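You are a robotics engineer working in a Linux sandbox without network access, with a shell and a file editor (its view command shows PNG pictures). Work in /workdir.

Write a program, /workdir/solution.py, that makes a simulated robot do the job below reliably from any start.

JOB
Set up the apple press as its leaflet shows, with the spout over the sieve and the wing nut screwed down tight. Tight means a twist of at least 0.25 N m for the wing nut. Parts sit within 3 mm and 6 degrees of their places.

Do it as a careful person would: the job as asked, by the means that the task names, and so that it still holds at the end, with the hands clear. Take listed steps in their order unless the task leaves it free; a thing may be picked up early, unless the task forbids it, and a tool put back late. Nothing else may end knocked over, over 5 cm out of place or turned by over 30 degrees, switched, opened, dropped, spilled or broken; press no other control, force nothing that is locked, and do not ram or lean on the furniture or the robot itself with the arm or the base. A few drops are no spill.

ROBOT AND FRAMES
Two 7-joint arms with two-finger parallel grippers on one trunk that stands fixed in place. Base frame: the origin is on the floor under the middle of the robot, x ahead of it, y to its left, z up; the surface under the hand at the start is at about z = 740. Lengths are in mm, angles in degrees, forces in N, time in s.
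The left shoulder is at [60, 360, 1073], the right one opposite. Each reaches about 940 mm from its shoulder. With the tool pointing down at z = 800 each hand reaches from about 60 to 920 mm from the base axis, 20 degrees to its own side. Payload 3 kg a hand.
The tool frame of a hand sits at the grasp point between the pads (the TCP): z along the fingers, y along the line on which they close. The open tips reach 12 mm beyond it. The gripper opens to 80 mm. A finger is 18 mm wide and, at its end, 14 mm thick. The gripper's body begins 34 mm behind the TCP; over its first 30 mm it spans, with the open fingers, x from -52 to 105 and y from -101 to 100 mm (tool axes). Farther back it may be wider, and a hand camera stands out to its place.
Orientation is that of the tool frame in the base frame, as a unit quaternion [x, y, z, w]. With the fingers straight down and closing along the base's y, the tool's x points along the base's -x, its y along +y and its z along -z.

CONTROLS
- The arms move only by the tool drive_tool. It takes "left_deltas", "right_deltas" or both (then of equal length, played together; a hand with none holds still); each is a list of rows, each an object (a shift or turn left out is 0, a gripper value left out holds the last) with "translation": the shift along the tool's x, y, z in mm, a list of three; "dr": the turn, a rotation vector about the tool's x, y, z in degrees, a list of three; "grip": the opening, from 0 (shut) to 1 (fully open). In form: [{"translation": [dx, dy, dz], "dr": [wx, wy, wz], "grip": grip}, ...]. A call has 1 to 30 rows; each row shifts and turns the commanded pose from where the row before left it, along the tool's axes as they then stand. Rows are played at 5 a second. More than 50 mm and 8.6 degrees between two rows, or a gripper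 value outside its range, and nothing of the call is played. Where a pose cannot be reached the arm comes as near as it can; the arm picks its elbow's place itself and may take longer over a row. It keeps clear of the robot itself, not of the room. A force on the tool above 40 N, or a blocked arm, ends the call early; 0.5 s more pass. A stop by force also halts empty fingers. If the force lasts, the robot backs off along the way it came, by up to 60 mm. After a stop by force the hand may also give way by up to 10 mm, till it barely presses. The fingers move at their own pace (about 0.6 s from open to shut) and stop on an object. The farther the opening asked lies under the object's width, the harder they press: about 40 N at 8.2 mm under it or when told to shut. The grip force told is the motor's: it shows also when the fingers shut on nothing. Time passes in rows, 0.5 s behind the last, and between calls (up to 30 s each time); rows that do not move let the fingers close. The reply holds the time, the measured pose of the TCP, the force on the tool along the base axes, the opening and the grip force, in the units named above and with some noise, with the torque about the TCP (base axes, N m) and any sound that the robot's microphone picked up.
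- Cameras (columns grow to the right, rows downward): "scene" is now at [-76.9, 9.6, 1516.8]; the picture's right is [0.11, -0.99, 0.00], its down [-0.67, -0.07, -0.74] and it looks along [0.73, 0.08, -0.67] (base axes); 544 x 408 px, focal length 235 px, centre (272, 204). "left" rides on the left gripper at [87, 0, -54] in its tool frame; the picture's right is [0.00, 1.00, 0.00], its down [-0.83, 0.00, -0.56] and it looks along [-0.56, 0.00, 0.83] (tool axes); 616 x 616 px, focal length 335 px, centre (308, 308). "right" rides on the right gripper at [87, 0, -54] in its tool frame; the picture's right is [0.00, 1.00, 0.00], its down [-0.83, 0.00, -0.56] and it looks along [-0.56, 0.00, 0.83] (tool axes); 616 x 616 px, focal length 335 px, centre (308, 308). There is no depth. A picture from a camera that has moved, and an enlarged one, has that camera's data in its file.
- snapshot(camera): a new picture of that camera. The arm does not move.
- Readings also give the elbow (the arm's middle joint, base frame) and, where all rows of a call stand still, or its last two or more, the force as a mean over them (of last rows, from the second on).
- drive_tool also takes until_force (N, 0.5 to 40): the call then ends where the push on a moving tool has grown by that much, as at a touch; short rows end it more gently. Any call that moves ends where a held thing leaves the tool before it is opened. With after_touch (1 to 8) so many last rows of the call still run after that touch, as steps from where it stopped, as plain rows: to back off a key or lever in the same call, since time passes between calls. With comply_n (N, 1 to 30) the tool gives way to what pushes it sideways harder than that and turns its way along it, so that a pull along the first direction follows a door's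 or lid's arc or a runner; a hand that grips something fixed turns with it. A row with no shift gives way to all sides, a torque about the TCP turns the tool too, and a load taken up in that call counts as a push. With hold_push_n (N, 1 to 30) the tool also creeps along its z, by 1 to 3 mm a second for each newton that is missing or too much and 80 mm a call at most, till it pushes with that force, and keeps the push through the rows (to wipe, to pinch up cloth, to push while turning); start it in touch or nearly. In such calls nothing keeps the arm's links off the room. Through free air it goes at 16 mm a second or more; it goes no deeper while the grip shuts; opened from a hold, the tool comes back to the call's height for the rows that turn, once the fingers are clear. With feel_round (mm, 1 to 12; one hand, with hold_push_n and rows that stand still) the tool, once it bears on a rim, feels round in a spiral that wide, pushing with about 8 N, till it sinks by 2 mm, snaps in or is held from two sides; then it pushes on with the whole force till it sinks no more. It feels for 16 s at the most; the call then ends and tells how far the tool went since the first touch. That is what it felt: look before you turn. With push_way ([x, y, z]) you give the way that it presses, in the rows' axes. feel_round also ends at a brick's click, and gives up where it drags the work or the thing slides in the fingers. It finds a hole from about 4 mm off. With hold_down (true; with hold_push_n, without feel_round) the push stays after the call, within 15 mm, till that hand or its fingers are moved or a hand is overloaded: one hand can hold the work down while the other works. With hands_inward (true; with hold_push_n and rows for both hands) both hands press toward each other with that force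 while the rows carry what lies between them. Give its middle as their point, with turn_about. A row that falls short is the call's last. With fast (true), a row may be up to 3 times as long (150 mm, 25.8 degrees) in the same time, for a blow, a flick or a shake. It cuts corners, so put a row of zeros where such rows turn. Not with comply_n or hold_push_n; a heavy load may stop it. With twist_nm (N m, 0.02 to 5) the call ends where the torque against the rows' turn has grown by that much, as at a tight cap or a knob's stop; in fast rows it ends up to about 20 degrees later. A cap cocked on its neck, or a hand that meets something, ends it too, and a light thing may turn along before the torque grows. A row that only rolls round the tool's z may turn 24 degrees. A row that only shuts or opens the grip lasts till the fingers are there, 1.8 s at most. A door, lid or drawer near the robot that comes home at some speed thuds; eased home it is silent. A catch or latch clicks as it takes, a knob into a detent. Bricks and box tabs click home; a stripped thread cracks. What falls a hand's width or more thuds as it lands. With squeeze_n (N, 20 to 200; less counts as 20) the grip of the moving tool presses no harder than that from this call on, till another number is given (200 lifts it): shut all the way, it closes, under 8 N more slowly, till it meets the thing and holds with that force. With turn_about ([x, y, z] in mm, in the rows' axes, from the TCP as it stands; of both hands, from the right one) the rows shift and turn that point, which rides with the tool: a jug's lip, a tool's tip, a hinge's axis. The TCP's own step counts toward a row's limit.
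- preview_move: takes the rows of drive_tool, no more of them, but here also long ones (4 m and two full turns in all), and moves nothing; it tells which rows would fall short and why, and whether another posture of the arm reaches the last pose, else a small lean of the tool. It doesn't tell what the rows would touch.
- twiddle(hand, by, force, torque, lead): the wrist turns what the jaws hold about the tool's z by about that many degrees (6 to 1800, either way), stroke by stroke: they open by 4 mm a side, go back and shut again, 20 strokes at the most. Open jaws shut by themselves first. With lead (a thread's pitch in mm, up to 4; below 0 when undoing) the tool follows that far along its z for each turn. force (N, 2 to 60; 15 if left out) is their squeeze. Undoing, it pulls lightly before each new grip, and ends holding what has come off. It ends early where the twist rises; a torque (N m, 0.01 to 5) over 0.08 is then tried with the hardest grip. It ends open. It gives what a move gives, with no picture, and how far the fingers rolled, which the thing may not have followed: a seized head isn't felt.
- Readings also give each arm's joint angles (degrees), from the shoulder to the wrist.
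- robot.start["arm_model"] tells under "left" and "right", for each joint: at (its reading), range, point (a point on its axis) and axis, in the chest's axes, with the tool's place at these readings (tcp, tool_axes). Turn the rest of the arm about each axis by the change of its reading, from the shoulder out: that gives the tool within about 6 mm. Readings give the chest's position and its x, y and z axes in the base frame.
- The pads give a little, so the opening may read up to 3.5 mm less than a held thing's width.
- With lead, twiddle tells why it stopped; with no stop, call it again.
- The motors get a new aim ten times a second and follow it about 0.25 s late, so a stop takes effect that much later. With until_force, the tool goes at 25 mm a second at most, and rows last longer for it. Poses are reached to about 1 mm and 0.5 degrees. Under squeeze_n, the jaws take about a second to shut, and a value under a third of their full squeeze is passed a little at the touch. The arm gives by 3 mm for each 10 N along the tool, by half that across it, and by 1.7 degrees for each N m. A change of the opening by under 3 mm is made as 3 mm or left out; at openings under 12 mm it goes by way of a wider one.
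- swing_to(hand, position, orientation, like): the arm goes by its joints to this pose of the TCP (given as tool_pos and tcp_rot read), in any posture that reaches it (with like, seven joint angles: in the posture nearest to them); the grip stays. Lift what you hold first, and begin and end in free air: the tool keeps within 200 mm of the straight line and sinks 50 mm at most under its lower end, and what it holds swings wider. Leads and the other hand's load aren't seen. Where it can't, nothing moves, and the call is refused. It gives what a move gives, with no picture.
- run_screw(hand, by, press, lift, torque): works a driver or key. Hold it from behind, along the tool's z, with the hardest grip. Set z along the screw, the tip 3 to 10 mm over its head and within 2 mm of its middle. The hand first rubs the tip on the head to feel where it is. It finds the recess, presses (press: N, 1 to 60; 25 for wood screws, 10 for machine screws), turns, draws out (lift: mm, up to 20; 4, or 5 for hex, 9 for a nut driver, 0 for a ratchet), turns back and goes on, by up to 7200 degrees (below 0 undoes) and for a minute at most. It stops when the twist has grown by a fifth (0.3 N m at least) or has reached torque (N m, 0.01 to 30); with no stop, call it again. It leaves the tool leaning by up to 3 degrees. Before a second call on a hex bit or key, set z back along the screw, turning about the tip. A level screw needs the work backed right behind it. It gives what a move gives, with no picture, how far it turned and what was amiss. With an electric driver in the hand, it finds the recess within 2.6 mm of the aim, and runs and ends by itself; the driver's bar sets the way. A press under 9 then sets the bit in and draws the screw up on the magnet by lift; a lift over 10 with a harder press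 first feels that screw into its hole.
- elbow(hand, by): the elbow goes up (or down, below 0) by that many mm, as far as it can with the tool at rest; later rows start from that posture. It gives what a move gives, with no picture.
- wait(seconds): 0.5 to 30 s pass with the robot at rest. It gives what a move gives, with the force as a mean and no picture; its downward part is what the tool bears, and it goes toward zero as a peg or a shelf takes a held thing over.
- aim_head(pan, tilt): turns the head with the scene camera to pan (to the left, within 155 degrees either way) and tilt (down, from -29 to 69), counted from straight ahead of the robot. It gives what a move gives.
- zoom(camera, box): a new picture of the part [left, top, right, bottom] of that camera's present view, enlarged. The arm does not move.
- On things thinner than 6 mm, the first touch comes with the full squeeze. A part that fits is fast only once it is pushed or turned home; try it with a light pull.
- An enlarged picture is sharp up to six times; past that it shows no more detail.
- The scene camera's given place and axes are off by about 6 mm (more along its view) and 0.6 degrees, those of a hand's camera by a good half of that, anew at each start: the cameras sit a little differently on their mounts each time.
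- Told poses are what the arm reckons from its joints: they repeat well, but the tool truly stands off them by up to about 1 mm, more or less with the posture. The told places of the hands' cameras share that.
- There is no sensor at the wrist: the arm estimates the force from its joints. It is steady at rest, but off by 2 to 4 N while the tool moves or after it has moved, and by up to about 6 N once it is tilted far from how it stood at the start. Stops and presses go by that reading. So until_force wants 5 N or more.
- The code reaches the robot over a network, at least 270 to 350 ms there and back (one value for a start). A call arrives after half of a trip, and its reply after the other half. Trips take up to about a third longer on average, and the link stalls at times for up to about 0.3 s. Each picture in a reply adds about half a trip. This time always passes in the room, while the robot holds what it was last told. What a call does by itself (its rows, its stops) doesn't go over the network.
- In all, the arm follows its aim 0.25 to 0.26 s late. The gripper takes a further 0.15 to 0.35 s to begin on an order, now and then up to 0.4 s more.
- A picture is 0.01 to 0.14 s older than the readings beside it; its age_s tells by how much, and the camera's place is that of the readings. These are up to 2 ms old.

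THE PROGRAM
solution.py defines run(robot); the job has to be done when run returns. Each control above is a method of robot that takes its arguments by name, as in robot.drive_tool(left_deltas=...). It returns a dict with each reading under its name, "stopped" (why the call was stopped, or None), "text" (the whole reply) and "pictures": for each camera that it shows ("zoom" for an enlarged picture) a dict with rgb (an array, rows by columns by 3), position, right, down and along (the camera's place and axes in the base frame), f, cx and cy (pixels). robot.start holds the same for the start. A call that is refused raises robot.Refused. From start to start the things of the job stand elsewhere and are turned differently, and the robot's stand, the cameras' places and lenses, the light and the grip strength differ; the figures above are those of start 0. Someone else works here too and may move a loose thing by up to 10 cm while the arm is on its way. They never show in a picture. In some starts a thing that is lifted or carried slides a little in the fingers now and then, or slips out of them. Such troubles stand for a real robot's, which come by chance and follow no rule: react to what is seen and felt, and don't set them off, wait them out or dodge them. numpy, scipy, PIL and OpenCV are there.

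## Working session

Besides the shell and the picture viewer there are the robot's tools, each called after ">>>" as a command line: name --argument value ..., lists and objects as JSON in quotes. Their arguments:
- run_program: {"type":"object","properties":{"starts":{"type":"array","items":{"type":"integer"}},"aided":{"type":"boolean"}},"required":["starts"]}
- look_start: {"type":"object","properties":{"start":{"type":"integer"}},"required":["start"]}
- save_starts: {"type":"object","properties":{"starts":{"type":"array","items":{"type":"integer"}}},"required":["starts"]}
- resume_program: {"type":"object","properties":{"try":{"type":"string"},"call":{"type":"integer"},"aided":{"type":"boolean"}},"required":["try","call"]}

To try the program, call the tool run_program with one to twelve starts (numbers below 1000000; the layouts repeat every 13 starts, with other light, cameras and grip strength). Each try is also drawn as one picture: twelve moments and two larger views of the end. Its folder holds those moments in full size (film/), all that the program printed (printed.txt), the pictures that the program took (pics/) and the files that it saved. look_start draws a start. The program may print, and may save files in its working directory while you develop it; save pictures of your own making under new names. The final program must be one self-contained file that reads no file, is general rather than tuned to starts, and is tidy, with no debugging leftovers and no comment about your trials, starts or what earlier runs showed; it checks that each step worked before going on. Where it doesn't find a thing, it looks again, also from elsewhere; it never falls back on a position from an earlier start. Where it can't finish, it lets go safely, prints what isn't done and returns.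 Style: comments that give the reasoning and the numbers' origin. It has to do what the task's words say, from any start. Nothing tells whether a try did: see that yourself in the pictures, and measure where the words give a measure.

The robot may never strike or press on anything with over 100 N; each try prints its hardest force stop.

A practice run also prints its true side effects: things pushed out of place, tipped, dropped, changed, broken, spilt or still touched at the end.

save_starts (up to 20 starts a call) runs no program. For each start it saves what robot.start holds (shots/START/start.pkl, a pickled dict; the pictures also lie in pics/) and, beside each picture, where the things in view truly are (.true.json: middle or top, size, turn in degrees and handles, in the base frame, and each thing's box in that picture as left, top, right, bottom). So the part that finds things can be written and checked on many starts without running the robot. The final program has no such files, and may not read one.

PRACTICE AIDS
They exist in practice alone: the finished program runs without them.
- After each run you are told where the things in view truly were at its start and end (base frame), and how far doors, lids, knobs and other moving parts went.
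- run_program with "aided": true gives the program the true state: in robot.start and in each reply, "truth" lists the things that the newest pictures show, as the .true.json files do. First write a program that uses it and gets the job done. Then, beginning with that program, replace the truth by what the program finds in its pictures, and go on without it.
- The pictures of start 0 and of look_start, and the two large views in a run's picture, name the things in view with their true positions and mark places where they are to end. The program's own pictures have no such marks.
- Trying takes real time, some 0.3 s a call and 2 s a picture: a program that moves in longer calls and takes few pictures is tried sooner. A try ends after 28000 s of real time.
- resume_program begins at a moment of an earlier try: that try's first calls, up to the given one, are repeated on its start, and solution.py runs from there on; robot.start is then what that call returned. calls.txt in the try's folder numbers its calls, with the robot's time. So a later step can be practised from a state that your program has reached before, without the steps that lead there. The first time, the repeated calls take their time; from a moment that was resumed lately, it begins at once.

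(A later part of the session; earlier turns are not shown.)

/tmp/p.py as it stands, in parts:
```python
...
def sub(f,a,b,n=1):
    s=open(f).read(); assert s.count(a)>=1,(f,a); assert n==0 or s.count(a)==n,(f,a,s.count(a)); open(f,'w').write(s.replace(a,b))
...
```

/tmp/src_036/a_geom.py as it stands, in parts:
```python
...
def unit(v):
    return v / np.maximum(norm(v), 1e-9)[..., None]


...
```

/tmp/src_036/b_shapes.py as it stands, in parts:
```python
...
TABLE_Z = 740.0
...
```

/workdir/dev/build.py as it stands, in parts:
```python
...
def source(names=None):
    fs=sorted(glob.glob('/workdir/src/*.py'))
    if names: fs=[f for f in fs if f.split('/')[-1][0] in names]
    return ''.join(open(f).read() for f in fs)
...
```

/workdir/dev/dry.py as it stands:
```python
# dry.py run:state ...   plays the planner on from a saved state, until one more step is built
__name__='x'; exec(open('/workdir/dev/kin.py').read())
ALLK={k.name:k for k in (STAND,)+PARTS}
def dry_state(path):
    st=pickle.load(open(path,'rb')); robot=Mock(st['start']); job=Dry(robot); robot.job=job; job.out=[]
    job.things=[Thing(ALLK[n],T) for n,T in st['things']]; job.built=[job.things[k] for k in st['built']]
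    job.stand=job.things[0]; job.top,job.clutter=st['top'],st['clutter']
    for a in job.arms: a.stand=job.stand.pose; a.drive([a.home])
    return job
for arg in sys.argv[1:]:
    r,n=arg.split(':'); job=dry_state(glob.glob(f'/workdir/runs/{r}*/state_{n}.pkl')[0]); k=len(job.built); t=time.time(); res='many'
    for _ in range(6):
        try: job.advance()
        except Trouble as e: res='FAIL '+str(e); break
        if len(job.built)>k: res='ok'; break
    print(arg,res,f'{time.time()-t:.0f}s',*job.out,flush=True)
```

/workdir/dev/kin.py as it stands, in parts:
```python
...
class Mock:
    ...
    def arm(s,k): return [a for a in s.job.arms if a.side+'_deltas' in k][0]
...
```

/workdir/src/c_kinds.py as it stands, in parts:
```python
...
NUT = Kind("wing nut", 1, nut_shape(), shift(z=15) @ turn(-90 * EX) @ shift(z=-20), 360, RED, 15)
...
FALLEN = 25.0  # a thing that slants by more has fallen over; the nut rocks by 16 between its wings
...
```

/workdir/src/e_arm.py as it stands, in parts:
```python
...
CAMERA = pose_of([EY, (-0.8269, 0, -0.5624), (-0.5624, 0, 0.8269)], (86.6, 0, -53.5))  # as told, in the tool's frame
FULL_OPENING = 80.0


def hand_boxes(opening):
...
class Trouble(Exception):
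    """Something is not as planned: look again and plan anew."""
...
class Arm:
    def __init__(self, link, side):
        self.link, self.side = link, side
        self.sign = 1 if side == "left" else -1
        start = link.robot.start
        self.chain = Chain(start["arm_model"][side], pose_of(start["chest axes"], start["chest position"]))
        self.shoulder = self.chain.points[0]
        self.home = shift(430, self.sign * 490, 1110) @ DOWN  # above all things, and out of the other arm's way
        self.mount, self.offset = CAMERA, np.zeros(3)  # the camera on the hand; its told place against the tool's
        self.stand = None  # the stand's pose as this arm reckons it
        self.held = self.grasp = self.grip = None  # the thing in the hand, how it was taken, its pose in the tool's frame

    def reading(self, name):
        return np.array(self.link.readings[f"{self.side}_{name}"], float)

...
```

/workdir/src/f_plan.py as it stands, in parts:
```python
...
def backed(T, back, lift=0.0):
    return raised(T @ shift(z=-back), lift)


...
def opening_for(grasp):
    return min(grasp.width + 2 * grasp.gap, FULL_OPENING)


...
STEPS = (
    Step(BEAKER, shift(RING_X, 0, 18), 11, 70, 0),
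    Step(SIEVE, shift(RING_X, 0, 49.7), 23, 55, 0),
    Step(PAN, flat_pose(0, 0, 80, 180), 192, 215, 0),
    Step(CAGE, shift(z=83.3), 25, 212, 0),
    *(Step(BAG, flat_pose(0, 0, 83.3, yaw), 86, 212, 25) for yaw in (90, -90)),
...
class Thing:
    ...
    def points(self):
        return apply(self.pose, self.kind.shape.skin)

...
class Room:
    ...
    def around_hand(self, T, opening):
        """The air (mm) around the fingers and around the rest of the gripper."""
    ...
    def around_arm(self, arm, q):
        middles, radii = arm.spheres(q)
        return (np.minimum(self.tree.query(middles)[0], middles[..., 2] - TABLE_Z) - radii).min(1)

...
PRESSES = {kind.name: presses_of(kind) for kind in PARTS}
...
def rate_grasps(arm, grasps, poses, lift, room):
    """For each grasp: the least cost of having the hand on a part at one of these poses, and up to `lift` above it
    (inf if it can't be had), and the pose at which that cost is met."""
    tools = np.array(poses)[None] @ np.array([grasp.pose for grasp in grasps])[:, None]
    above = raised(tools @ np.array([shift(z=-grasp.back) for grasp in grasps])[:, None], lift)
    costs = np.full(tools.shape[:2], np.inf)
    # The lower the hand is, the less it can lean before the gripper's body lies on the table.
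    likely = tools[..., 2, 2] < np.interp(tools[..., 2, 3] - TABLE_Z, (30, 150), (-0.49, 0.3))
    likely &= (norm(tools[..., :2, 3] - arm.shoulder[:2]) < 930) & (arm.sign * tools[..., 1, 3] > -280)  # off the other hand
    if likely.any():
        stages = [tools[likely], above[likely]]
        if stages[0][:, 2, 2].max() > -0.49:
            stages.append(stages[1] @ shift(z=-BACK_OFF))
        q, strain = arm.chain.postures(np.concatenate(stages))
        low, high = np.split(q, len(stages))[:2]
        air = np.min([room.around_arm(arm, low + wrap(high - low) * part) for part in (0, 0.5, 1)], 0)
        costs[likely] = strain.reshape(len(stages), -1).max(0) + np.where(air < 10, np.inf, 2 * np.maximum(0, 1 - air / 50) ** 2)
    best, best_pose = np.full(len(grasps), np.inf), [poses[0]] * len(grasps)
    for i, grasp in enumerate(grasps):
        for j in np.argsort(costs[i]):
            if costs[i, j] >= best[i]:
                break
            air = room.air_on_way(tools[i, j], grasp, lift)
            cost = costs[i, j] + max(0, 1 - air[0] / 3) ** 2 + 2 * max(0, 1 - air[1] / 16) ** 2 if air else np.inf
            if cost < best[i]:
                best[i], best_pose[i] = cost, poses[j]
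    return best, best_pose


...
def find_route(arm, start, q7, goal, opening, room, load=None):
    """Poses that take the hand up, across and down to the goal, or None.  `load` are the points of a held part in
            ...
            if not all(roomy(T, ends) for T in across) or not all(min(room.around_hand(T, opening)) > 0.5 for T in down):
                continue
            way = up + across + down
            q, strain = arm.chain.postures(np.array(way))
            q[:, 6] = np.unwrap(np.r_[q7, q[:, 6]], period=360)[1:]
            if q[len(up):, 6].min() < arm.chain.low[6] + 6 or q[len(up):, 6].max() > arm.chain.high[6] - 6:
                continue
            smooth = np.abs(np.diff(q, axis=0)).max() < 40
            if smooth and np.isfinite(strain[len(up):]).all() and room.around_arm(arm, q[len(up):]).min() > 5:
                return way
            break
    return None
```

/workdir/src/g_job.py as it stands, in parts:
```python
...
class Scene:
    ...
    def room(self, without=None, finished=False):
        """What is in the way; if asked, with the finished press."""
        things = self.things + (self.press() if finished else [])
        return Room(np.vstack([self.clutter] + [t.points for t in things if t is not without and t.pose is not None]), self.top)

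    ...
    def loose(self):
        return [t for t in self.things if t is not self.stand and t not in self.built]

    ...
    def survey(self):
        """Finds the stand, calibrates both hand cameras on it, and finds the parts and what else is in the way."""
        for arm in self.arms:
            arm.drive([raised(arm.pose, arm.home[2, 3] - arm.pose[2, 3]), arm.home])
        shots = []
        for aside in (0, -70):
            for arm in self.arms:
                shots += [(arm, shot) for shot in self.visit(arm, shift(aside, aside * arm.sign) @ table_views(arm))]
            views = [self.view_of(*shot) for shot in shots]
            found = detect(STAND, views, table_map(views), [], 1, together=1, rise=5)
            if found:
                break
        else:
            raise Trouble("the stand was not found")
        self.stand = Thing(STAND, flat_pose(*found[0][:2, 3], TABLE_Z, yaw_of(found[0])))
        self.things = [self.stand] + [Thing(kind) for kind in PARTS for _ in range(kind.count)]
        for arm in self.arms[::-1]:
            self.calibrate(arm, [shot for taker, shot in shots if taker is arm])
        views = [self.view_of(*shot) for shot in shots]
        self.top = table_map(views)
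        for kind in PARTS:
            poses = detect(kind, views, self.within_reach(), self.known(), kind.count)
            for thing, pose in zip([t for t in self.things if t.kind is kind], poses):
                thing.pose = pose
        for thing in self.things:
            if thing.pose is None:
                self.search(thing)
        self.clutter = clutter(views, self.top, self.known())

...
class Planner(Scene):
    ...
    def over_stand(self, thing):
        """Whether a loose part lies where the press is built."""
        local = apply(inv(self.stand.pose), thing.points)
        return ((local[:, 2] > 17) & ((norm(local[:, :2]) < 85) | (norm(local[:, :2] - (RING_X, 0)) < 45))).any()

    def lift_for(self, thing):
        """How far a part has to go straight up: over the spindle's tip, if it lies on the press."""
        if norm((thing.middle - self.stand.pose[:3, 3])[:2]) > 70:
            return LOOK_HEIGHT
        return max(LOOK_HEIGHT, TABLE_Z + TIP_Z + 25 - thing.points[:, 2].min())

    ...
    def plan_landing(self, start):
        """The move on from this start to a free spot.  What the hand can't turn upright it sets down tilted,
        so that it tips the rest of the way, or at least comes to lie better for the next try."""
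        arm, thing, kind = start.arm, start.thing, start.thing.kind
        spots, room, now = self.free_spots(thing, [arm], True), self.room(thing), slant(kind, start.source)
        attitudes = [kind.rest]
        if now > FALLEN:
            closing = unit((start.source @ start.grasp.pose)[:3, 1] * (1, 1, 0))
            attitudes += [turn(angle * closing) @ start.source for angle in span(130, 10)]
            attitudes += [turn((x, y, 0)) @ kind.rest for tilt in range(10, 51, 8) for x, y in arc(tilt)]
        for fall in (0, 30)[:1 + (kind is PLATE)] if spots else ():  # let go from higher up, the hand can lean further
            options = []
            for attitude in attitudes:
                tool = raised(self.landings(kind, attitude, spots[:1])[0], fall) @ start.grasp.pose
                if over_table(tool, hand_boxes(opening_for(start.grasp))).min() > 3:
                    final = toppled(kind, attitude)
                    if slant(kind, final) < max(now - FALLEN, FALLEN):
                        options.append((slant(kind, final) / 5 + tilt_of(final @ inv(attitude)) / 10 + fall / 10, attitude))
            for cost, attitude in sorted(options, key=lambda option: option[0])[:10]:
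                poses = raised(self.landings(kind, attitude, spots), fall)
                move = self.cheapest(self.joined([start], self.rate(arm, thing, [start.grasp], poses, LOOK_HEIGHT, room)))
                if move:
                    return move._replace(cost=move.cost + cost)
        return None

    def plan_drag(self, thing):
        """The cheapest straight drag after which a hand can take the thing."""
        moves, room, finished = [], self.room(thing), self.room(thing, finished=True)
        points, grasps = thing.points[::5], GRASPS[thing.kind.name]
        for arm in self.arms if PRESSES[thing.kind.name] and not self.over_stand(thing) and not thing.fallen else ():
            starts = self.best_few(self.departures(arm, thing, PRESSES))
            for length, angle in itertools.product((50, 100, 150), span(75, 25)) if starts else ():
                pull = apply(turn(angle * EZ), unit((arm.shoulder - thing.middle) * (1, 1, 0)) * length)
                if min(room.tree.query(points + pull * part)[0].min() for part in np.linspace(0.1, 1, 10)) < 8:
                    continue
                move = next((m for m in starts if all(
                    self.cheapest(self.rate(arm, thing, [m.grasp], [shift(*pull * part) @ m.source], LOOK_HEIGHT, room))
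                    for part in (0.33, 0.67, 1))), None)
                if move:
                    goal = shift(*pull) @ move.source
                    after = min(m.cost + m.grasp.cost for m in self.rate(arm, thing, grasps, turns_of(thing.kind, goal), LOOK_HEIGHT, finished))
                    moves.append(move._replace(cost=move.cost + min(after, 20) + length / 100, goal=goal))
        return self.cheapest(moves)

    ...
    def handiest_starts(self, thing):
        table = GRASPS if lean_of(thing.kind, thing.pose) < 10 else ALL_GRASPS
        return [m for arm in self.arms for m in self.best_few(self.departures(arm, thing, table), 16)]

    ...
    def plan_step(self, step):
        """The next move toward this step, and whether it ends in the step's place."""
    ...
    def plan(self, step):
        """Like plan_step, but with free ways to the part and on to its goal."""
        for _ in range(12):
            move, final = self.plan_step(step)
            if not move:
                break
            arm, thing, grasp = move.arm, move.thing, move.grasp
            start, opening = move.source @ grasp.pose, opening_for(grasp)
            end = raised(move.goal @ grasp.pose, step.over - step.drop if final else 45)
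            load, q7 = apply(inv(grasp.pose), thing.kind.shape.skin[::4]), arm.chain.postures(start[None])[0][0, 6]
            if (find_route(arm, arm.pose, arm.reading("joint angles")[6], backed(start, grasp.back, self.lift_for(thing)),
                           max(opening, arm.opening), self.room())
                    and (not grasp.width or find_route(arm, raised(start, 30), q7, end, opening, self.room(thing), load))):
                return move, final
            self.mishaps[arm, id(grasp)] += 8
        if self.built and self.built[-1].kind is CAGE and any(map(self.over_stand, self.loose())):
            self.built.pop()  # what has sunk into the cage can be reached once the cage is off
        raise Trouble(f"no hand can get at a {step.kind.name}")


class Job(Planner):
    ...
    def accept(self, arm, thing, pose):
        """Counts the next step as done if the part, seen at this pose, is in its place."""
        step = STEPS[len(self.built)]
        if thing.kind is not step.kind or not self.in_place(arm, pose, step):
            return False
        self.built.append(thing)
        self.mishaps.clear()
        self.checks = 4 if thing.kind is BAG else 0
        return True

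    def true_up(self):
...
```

```bash
cd /workdir/src && cat > /tmp/e1.py <<'E'
import sys; sys.path.insert(0,'/workdir/dev')
from p import *
C='c_kinds.py'; F='f_plan.py'; G='g_job.py'; E='e_arm.py'
sub(G,"""        attitudes = [kind.rest]
        if now > FALLEN:
            closing = unit((start.source @ start.grasp.pose)[:3, 1] * (1, 1, 0))
""","""        attitudes = [kind.rest, start.source]
        if now > FALLEN:
            closing = unit((start.source @ start.grasp.pose)[:3, 1] * (1, 1, 0))
""")
sub(G,"""                if min(room.tree.query(points + pull * part)[0].min() for part in np.linspace(0.1, 1, 10)) < 8:
                    continue
""","""                air = np.array([room.tree.query(points + pull * part)[0].min() for part in np.linspace(0, 1, 11)])
                if (air < np.minimum(8, air[0] + np.linspace(0, 0.2 * length, 11))).any():  # from a neighbour it must draw away
                    continue
""")
sub(F,"np.where(air < 10, np.inf,","np.where(air < arm.margin, np.inf,")
sub(F,"room.around_arm(arm, q[len(up):]).min() > 5:","room.around_arm(arm, q[len(up):]).min() > arm.margin - 5:")
sub(E,"""        self.mount, self.offset""","""        self.margin = 10.0  # of air around the balls that stand for the arm, which are on the generous side
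        self.mount, self.offset""")
sub(G,"""        raise Trouble(f"no hand can get at a {step.kind.name}")
""","""        for arm in self.arms:
            arm.margin = 0.0  # the next plan may be tighter
        raise Trouble(f"no hand can get at a {step.kind.name}")
""")
sub(G,"""        self.mishaps.clear()
""","""        self.mishaps.clear()
        for hand in self.arms:
            hand.margin = ARM_MARGIN
""")
sub(E,"self.margin = 10.0  # of air around the balls that stand for the arm, which are on the generous side","self.margin = ARM_MARGIN")
sub(E,"FULL_OPENING = 80.0\n","FULL_OPENING = 80.0\nARM_MARGIN = 10.0  # of air around the balls that stand for the arm, which are on the generous side\n")
E
python3 /tmp/e1.py; cd ..; sed -i "s/except Trouble as e: res='FAIL '+str(e); break/except Trouble as e:\n            job.out.append(str(e)[:20])\n            if len(job.out)>2 and job.out[-1]==job.out[-2] or any(a.held for a in job.arms): res='FAIL '+str(e); break/" dev/dry.py; export OMP_NUM_THREADS=1; timeout 550 python3 dev/dry.py 037_start38:609 037_start40:900; cat /tmp/k1.txt | tail -6; sed -n '/def spheres/,/return/p' src/e_arm.py | head -3
```

```text
037_start38:609 FAIL no hand can get at a wing nut 7s no hand can get at a no hand can get at a no hand can get at a
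037_start40:900 ok 6s no hand can get at a
bag 4 90 y-1.0 d608 ok 10s aside-bag@5:l5.6/1.0 ->0
bag 5 90 y-1.0 d547 ok 10s aside-bag@5:l5.5/1.0 ->0
bag 6 90 y-1.0 d632 ok 9s aside-bag@5:l5.5/1.0 ->0
bag 7 90 y1.0 d585 ok 9s aside-bag@5:l5.1/1.0 ->0
bag 8 90 y1.0 d554 ok 9s aside-bag@5:l5.7/1.0 ->0
bag 9 90 y-1.0 d496 ok 10s aside-bag@5:l5.8/1.0(7s) ->0
    def spheres(self, q):
        """The arm from the gripper's neck to the elbow as balls: their middles for each posture, and their radii.
        The forearm's bar and the wrist's lobe stand out toward the robot's middle."""
```

```bash
cd /workdir; export OMP_NUM_THREADS=1; cat > dev/t.py <<'E'
import sys; sys.argv=['x']
exec(open('/workdir/dev/dry.py').read())
job=dry_state(f'/workdir/runs/037_start38/state_609.pkl'); nut=[t for t in job.loose() if t.kind is NUT][0]
st=job.handiest_starts(nut); print(len(st),nut.fallen)
for m in st:
    print(m.grasp.width,m.source@m.grasp.pose); L=job.plan_landing(m); print(L and (L.cost,L.goal))
d=job.plan_drag(nut); print(d and (d.cost,d.goal))
m,f=job.plan_step(STEPS[-1]); print(m and (m.cost,m.grasp.width),f)
if m:
    arm,thing,grasp=m.arm,m.thing,m.grasp; start,opening=m.source@grasp.pose,opening_for(grasp)
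    print(find_route(arm, arm.pose, arm.reading("joint angles")[6], backed(start, grasp.back, job.lift_for(thing)),max(opening, arm.opening), job.room()) is not None)
    print(job.room().around_hand(backed(start, grasp.back, job.lift_for(thing)),80),job.lift_for(thing))
print(job.mishaps)
E
timeout 300 python3 dev/t.py
```

```text
1 False
30 [[ -0.1   -0.99  -0.09 580.92]
 [ -0.68   0.13  -0.72  81.  ]
 [  0.72  -0.01  -0.69 757.37]
 [  0.     0.     0.     1.  ]]
None
None
None False
Counter()
```

```bash
cd /workdir/src && cat > /tmp/e1.py <<'E'
import sys; sys.path.insert(0,'/workdir/dev')
from p import *
C='c_kinds.py'; F='f_plan.py'; G='g_job.py'; E='e_arm.py'
sub(G,"opening_for(start.grasp))).min() > 3:","opening_for(start.grasp))).min() > 1:")
sub(G,"""        for arm in self.arms if PRESSES[thing.kind.name] and not self.over_stand(thing) and not thing.fallen else ():
""","""        on_table = points[:, 2].min() < TABLE_Z + 4 and not thing.fallen
        for arm in self.arms if PRESSES[thing.kind.name] and on_table else ():
""")
E
python3 /tmp/e1.py; cd ..; export OMP_NUM_THREADS=1; pkill -f kinfall; (timeout 560 python3 dev/kin.py 0 13 > /tmp/k1.txt 2>&1 &);  timeout 100 python3 dev/dry.py 037_start38:609; timeout 440 python3 dev/kinfall.py 5 board plate sieve beaker cage pan; cat /tmp/k1.txt
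```

```text
037_start38:609 ok 5s aside-nut@13:l4.9/1.0 ->10
board 0 90 y-1.0 d662 ok 11s aside-board@6:r2.0/0.5 aside-board@7:r4.0/1.0 ->0
board 1 140 y0.6 d520 ok 7s aside-board@7:r7.5/1.0 ->0
board 2 90 y1.0 d634 FAIL the left hand has no free way 3s
board 3 140 y0.6 d610 FAIL no hand can get at a half-moon board 6s drag-board@7:r0.1/0.0 ->140 drag-board@7:r0.1/0.0 ->140 drag-board@7:r0.6/0.0 ->140
board 4 91 y1.0 d673 ok 8s aside-board@7:r4.5/1.0 ->0
plate 0 180 y-0.0 d618 ok 4s aside-plate@12:r13.2/1.0 ->0
plate 1 179 y0.0 d608 ok 7s aside-plate@12:l13.2/1.0 ->1
plate 2 180 y-0.0 d566 ok 8s aside-plate@12:l13.2/1.0(6s) ->1
plate 3 180 y-0.0 d506 ok 5s aside-plate@12:r13.2/1.0 ->0
plate 4 179 y0.0 d531 ok 8s aside-plate@12:l13.3/1.0 ->0
sieve 0 72 y-0.6 d573 ok 8s aside-sieve@1:l0.9/0.6(7s)
sieve 1 179 y0.0 d490 ok 9s aside-sieve@1:l19.1/1.0 ->73 aside-sieve@1:l2.3/0.6
sieve 2 73 y1.0 d508 ok 6s aside-sieve@1:l4.7/1.0 ->1
sieve 3 179 y0.0 d477 ok 11s aside-sieve@1:l18.9/1.0 ->73 aside-sieve@1:l0.8/0.2
sieve 4 72 y-0.7 d669 ok 3s aside-sieve@1:l5.1/1.0 ->1
beaker 0 90 y0.6 d509 ok 14s aside-beaker@0:l3.4/1.0(11s)
beaker 1 90 y-1.0 d721 ok 6s aside-beaker@0:l7.3/1.0 ->1
beaker 2 179 y-0.0 d467 ok 12s aside-beaker@0:l21.1/1.0 ->90 aside-beaker@0:l1.4/0.4
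beaker 3 180 y-0.0 d439 ok 11s aside-beaker@0:l21.1/1.0 ->90 aside-beaker@0:l4.1/1.0 ->1
beaker 4 90 y0.6 d543 ok 9s aside-beaker@0:l5.5/1.0(8s) ->0
cage 0 90 y-0.3 d722 ok 13s aside-cage@3:l1.5/1.0(8s) ->0
cage 1 90 y0.0 d806 ok 17s aside-cage@3:r1.4/1.0(15s)
cage 2 90 y-0.8 d763 ok 9s aside-cage@3:l1.6/1.0(7s) ->0
cage 3 90 y0.3 d741 ok 7s aside-cage@3:l2.7/1.0 ->0
cage 4 90 y-0.8 d692 ok 15s aside-cage@3:r1.5/1.0(14s)
pan 0 179 y0.0 d688 ok 7s aside-pan@2:l8.0/1.0 ->0
pan 1 179 y-0.0 d574 ok 5s aside-pan@2:l8.0/1.0 ->1
pan 2 179 y-0.0 d698 ok 6s aside-pan@2:l10.0/1.0 ->0
pan 3 90 y-0.7 d637 ok 6s aside-pan@2:l2.4/1.0
pan 4 90 y-0.7 d774 FAIL no hand can get at a drip pan 1s
0 L0 ok 67s rows 1369 aside-cage@2:r0.9/0.5(11s) drag-block@2:r3.9/0.5 drag-block@2:r23.1/0.3(9s) drag-block@2:r3.6/0.3(8s) trueup 0.8 aside-board@7:r2.7/0.5 
1 L1 ok 39s rows 1151 trueup 0.8 {'7 the left hand has no free way.': 1}
2 L3 ok 35s rows 1116 trueup 0.7 aside-bag@5:l4.3/3.2 
3 L10 ok 36s rows 1242 aside-pan@2:l2.1/0.0 trueup 0.7 aside-bag@5:l5.1/3.2 
4 L12 ok 31s rows 1048 trueup 0.7 
5 L2 ok 33s rows 1094 trueup 0.8 
```

```bash
cd /workdir && ls && ls dev src && wc -l src/*.py && cat /tmp/k1.txt | tail -40
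```

```text
dev
pics
runs
shots
solution.py
src
start0
dev:
bagcal.py
build.py
cal.pkl
common.py
crop.py
dims_fing.py
dims_parts.py
dims_stand.py
dims_stand2.py
dry.py
edges.py
endcheck.py
fit0.py
kin.py
kinfall.py
lg.py
lib0.py
mk.sh
mont.py
off.py
p.py
showfind.py
slides.py
t.py
t_bag.py
t_clutter.py
t_det.py
t_find.py
t_grip.py
t_loc.py
t_plan.py
t_sag.py
trace.py
why.py
x_drop.py
x_log.py
x_nut.py
x_run.py
x_survey.py

src:
a_geom.py
b_shapes.py
c_kinds.py
d_vision.py
e_arm.py
f_plan.py
g_job.py
   224 src/a_geom.py
   111 src/b_shapes.py
    54 src/c_kinds.py
   429 src/d_vision.py
   201 src/e_arm.py
   292 src/f_plan.py
   799 src/g_job.py
  2110 total
0 L0 ok 67s rows 1369 aside-cage@2:r0.9/0.5(11s) drag-block@2:r3.9/0.5 drag-block@2:r23.1/0.3(9s) drag-block@2:r3.6/0.3(8s) trueup 0.8 aside-board@7:r2.7/0.5 
1 L1 ok 39s rows 1151 trueup 0.8 {'7 the left hand has no free way.': 1}
2 L3 ok 35s rows 1116 trueup 0.7 aside-bag@5:l4.3/3.2 
3 L10 ok 36s rows 1242 aside-pan@2:l2.1/0.0 trueup 0.7 aside-bag@5:l5.1/3.2 
4 L12 ok 31s rows 1048 trueup 0.7 
5 L2 ok 33s rows 1094 trueup 0.8 
6 L7 ok 43s rows 1240 drag-block@2:l4.9/0.5(9s) trueup 0.8 aside-block@11:l3.5/0.1 
7 L9 ok 42s rows 1181 noroute1 aside-pan@2:l2.1/0.0(10s) noroute1 trueup 0.8 aside-board@7:r1.7/0.1 
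8 L11 ok 33s rows 1134 trueup 0.8 aside-bag@5:l1.9/0.3 
9 L5 ok 35s rows 1165 trueup 0.8 aside-board@7:r2.9/0.5 aside-nut@13:l2.1/0.2 
10 L4 ok 34s rows 1083 trueup 0.8 drag-block@11:r2.2/1.0 
11 L6 ok 38s rows 1081 drag-block@2:l21.1/0.8(6s) drag-block@2:l2.3/0.3(7s) trueup 0.8 
12 L8 ok 32s rows 1140 trueup 0.8 
```

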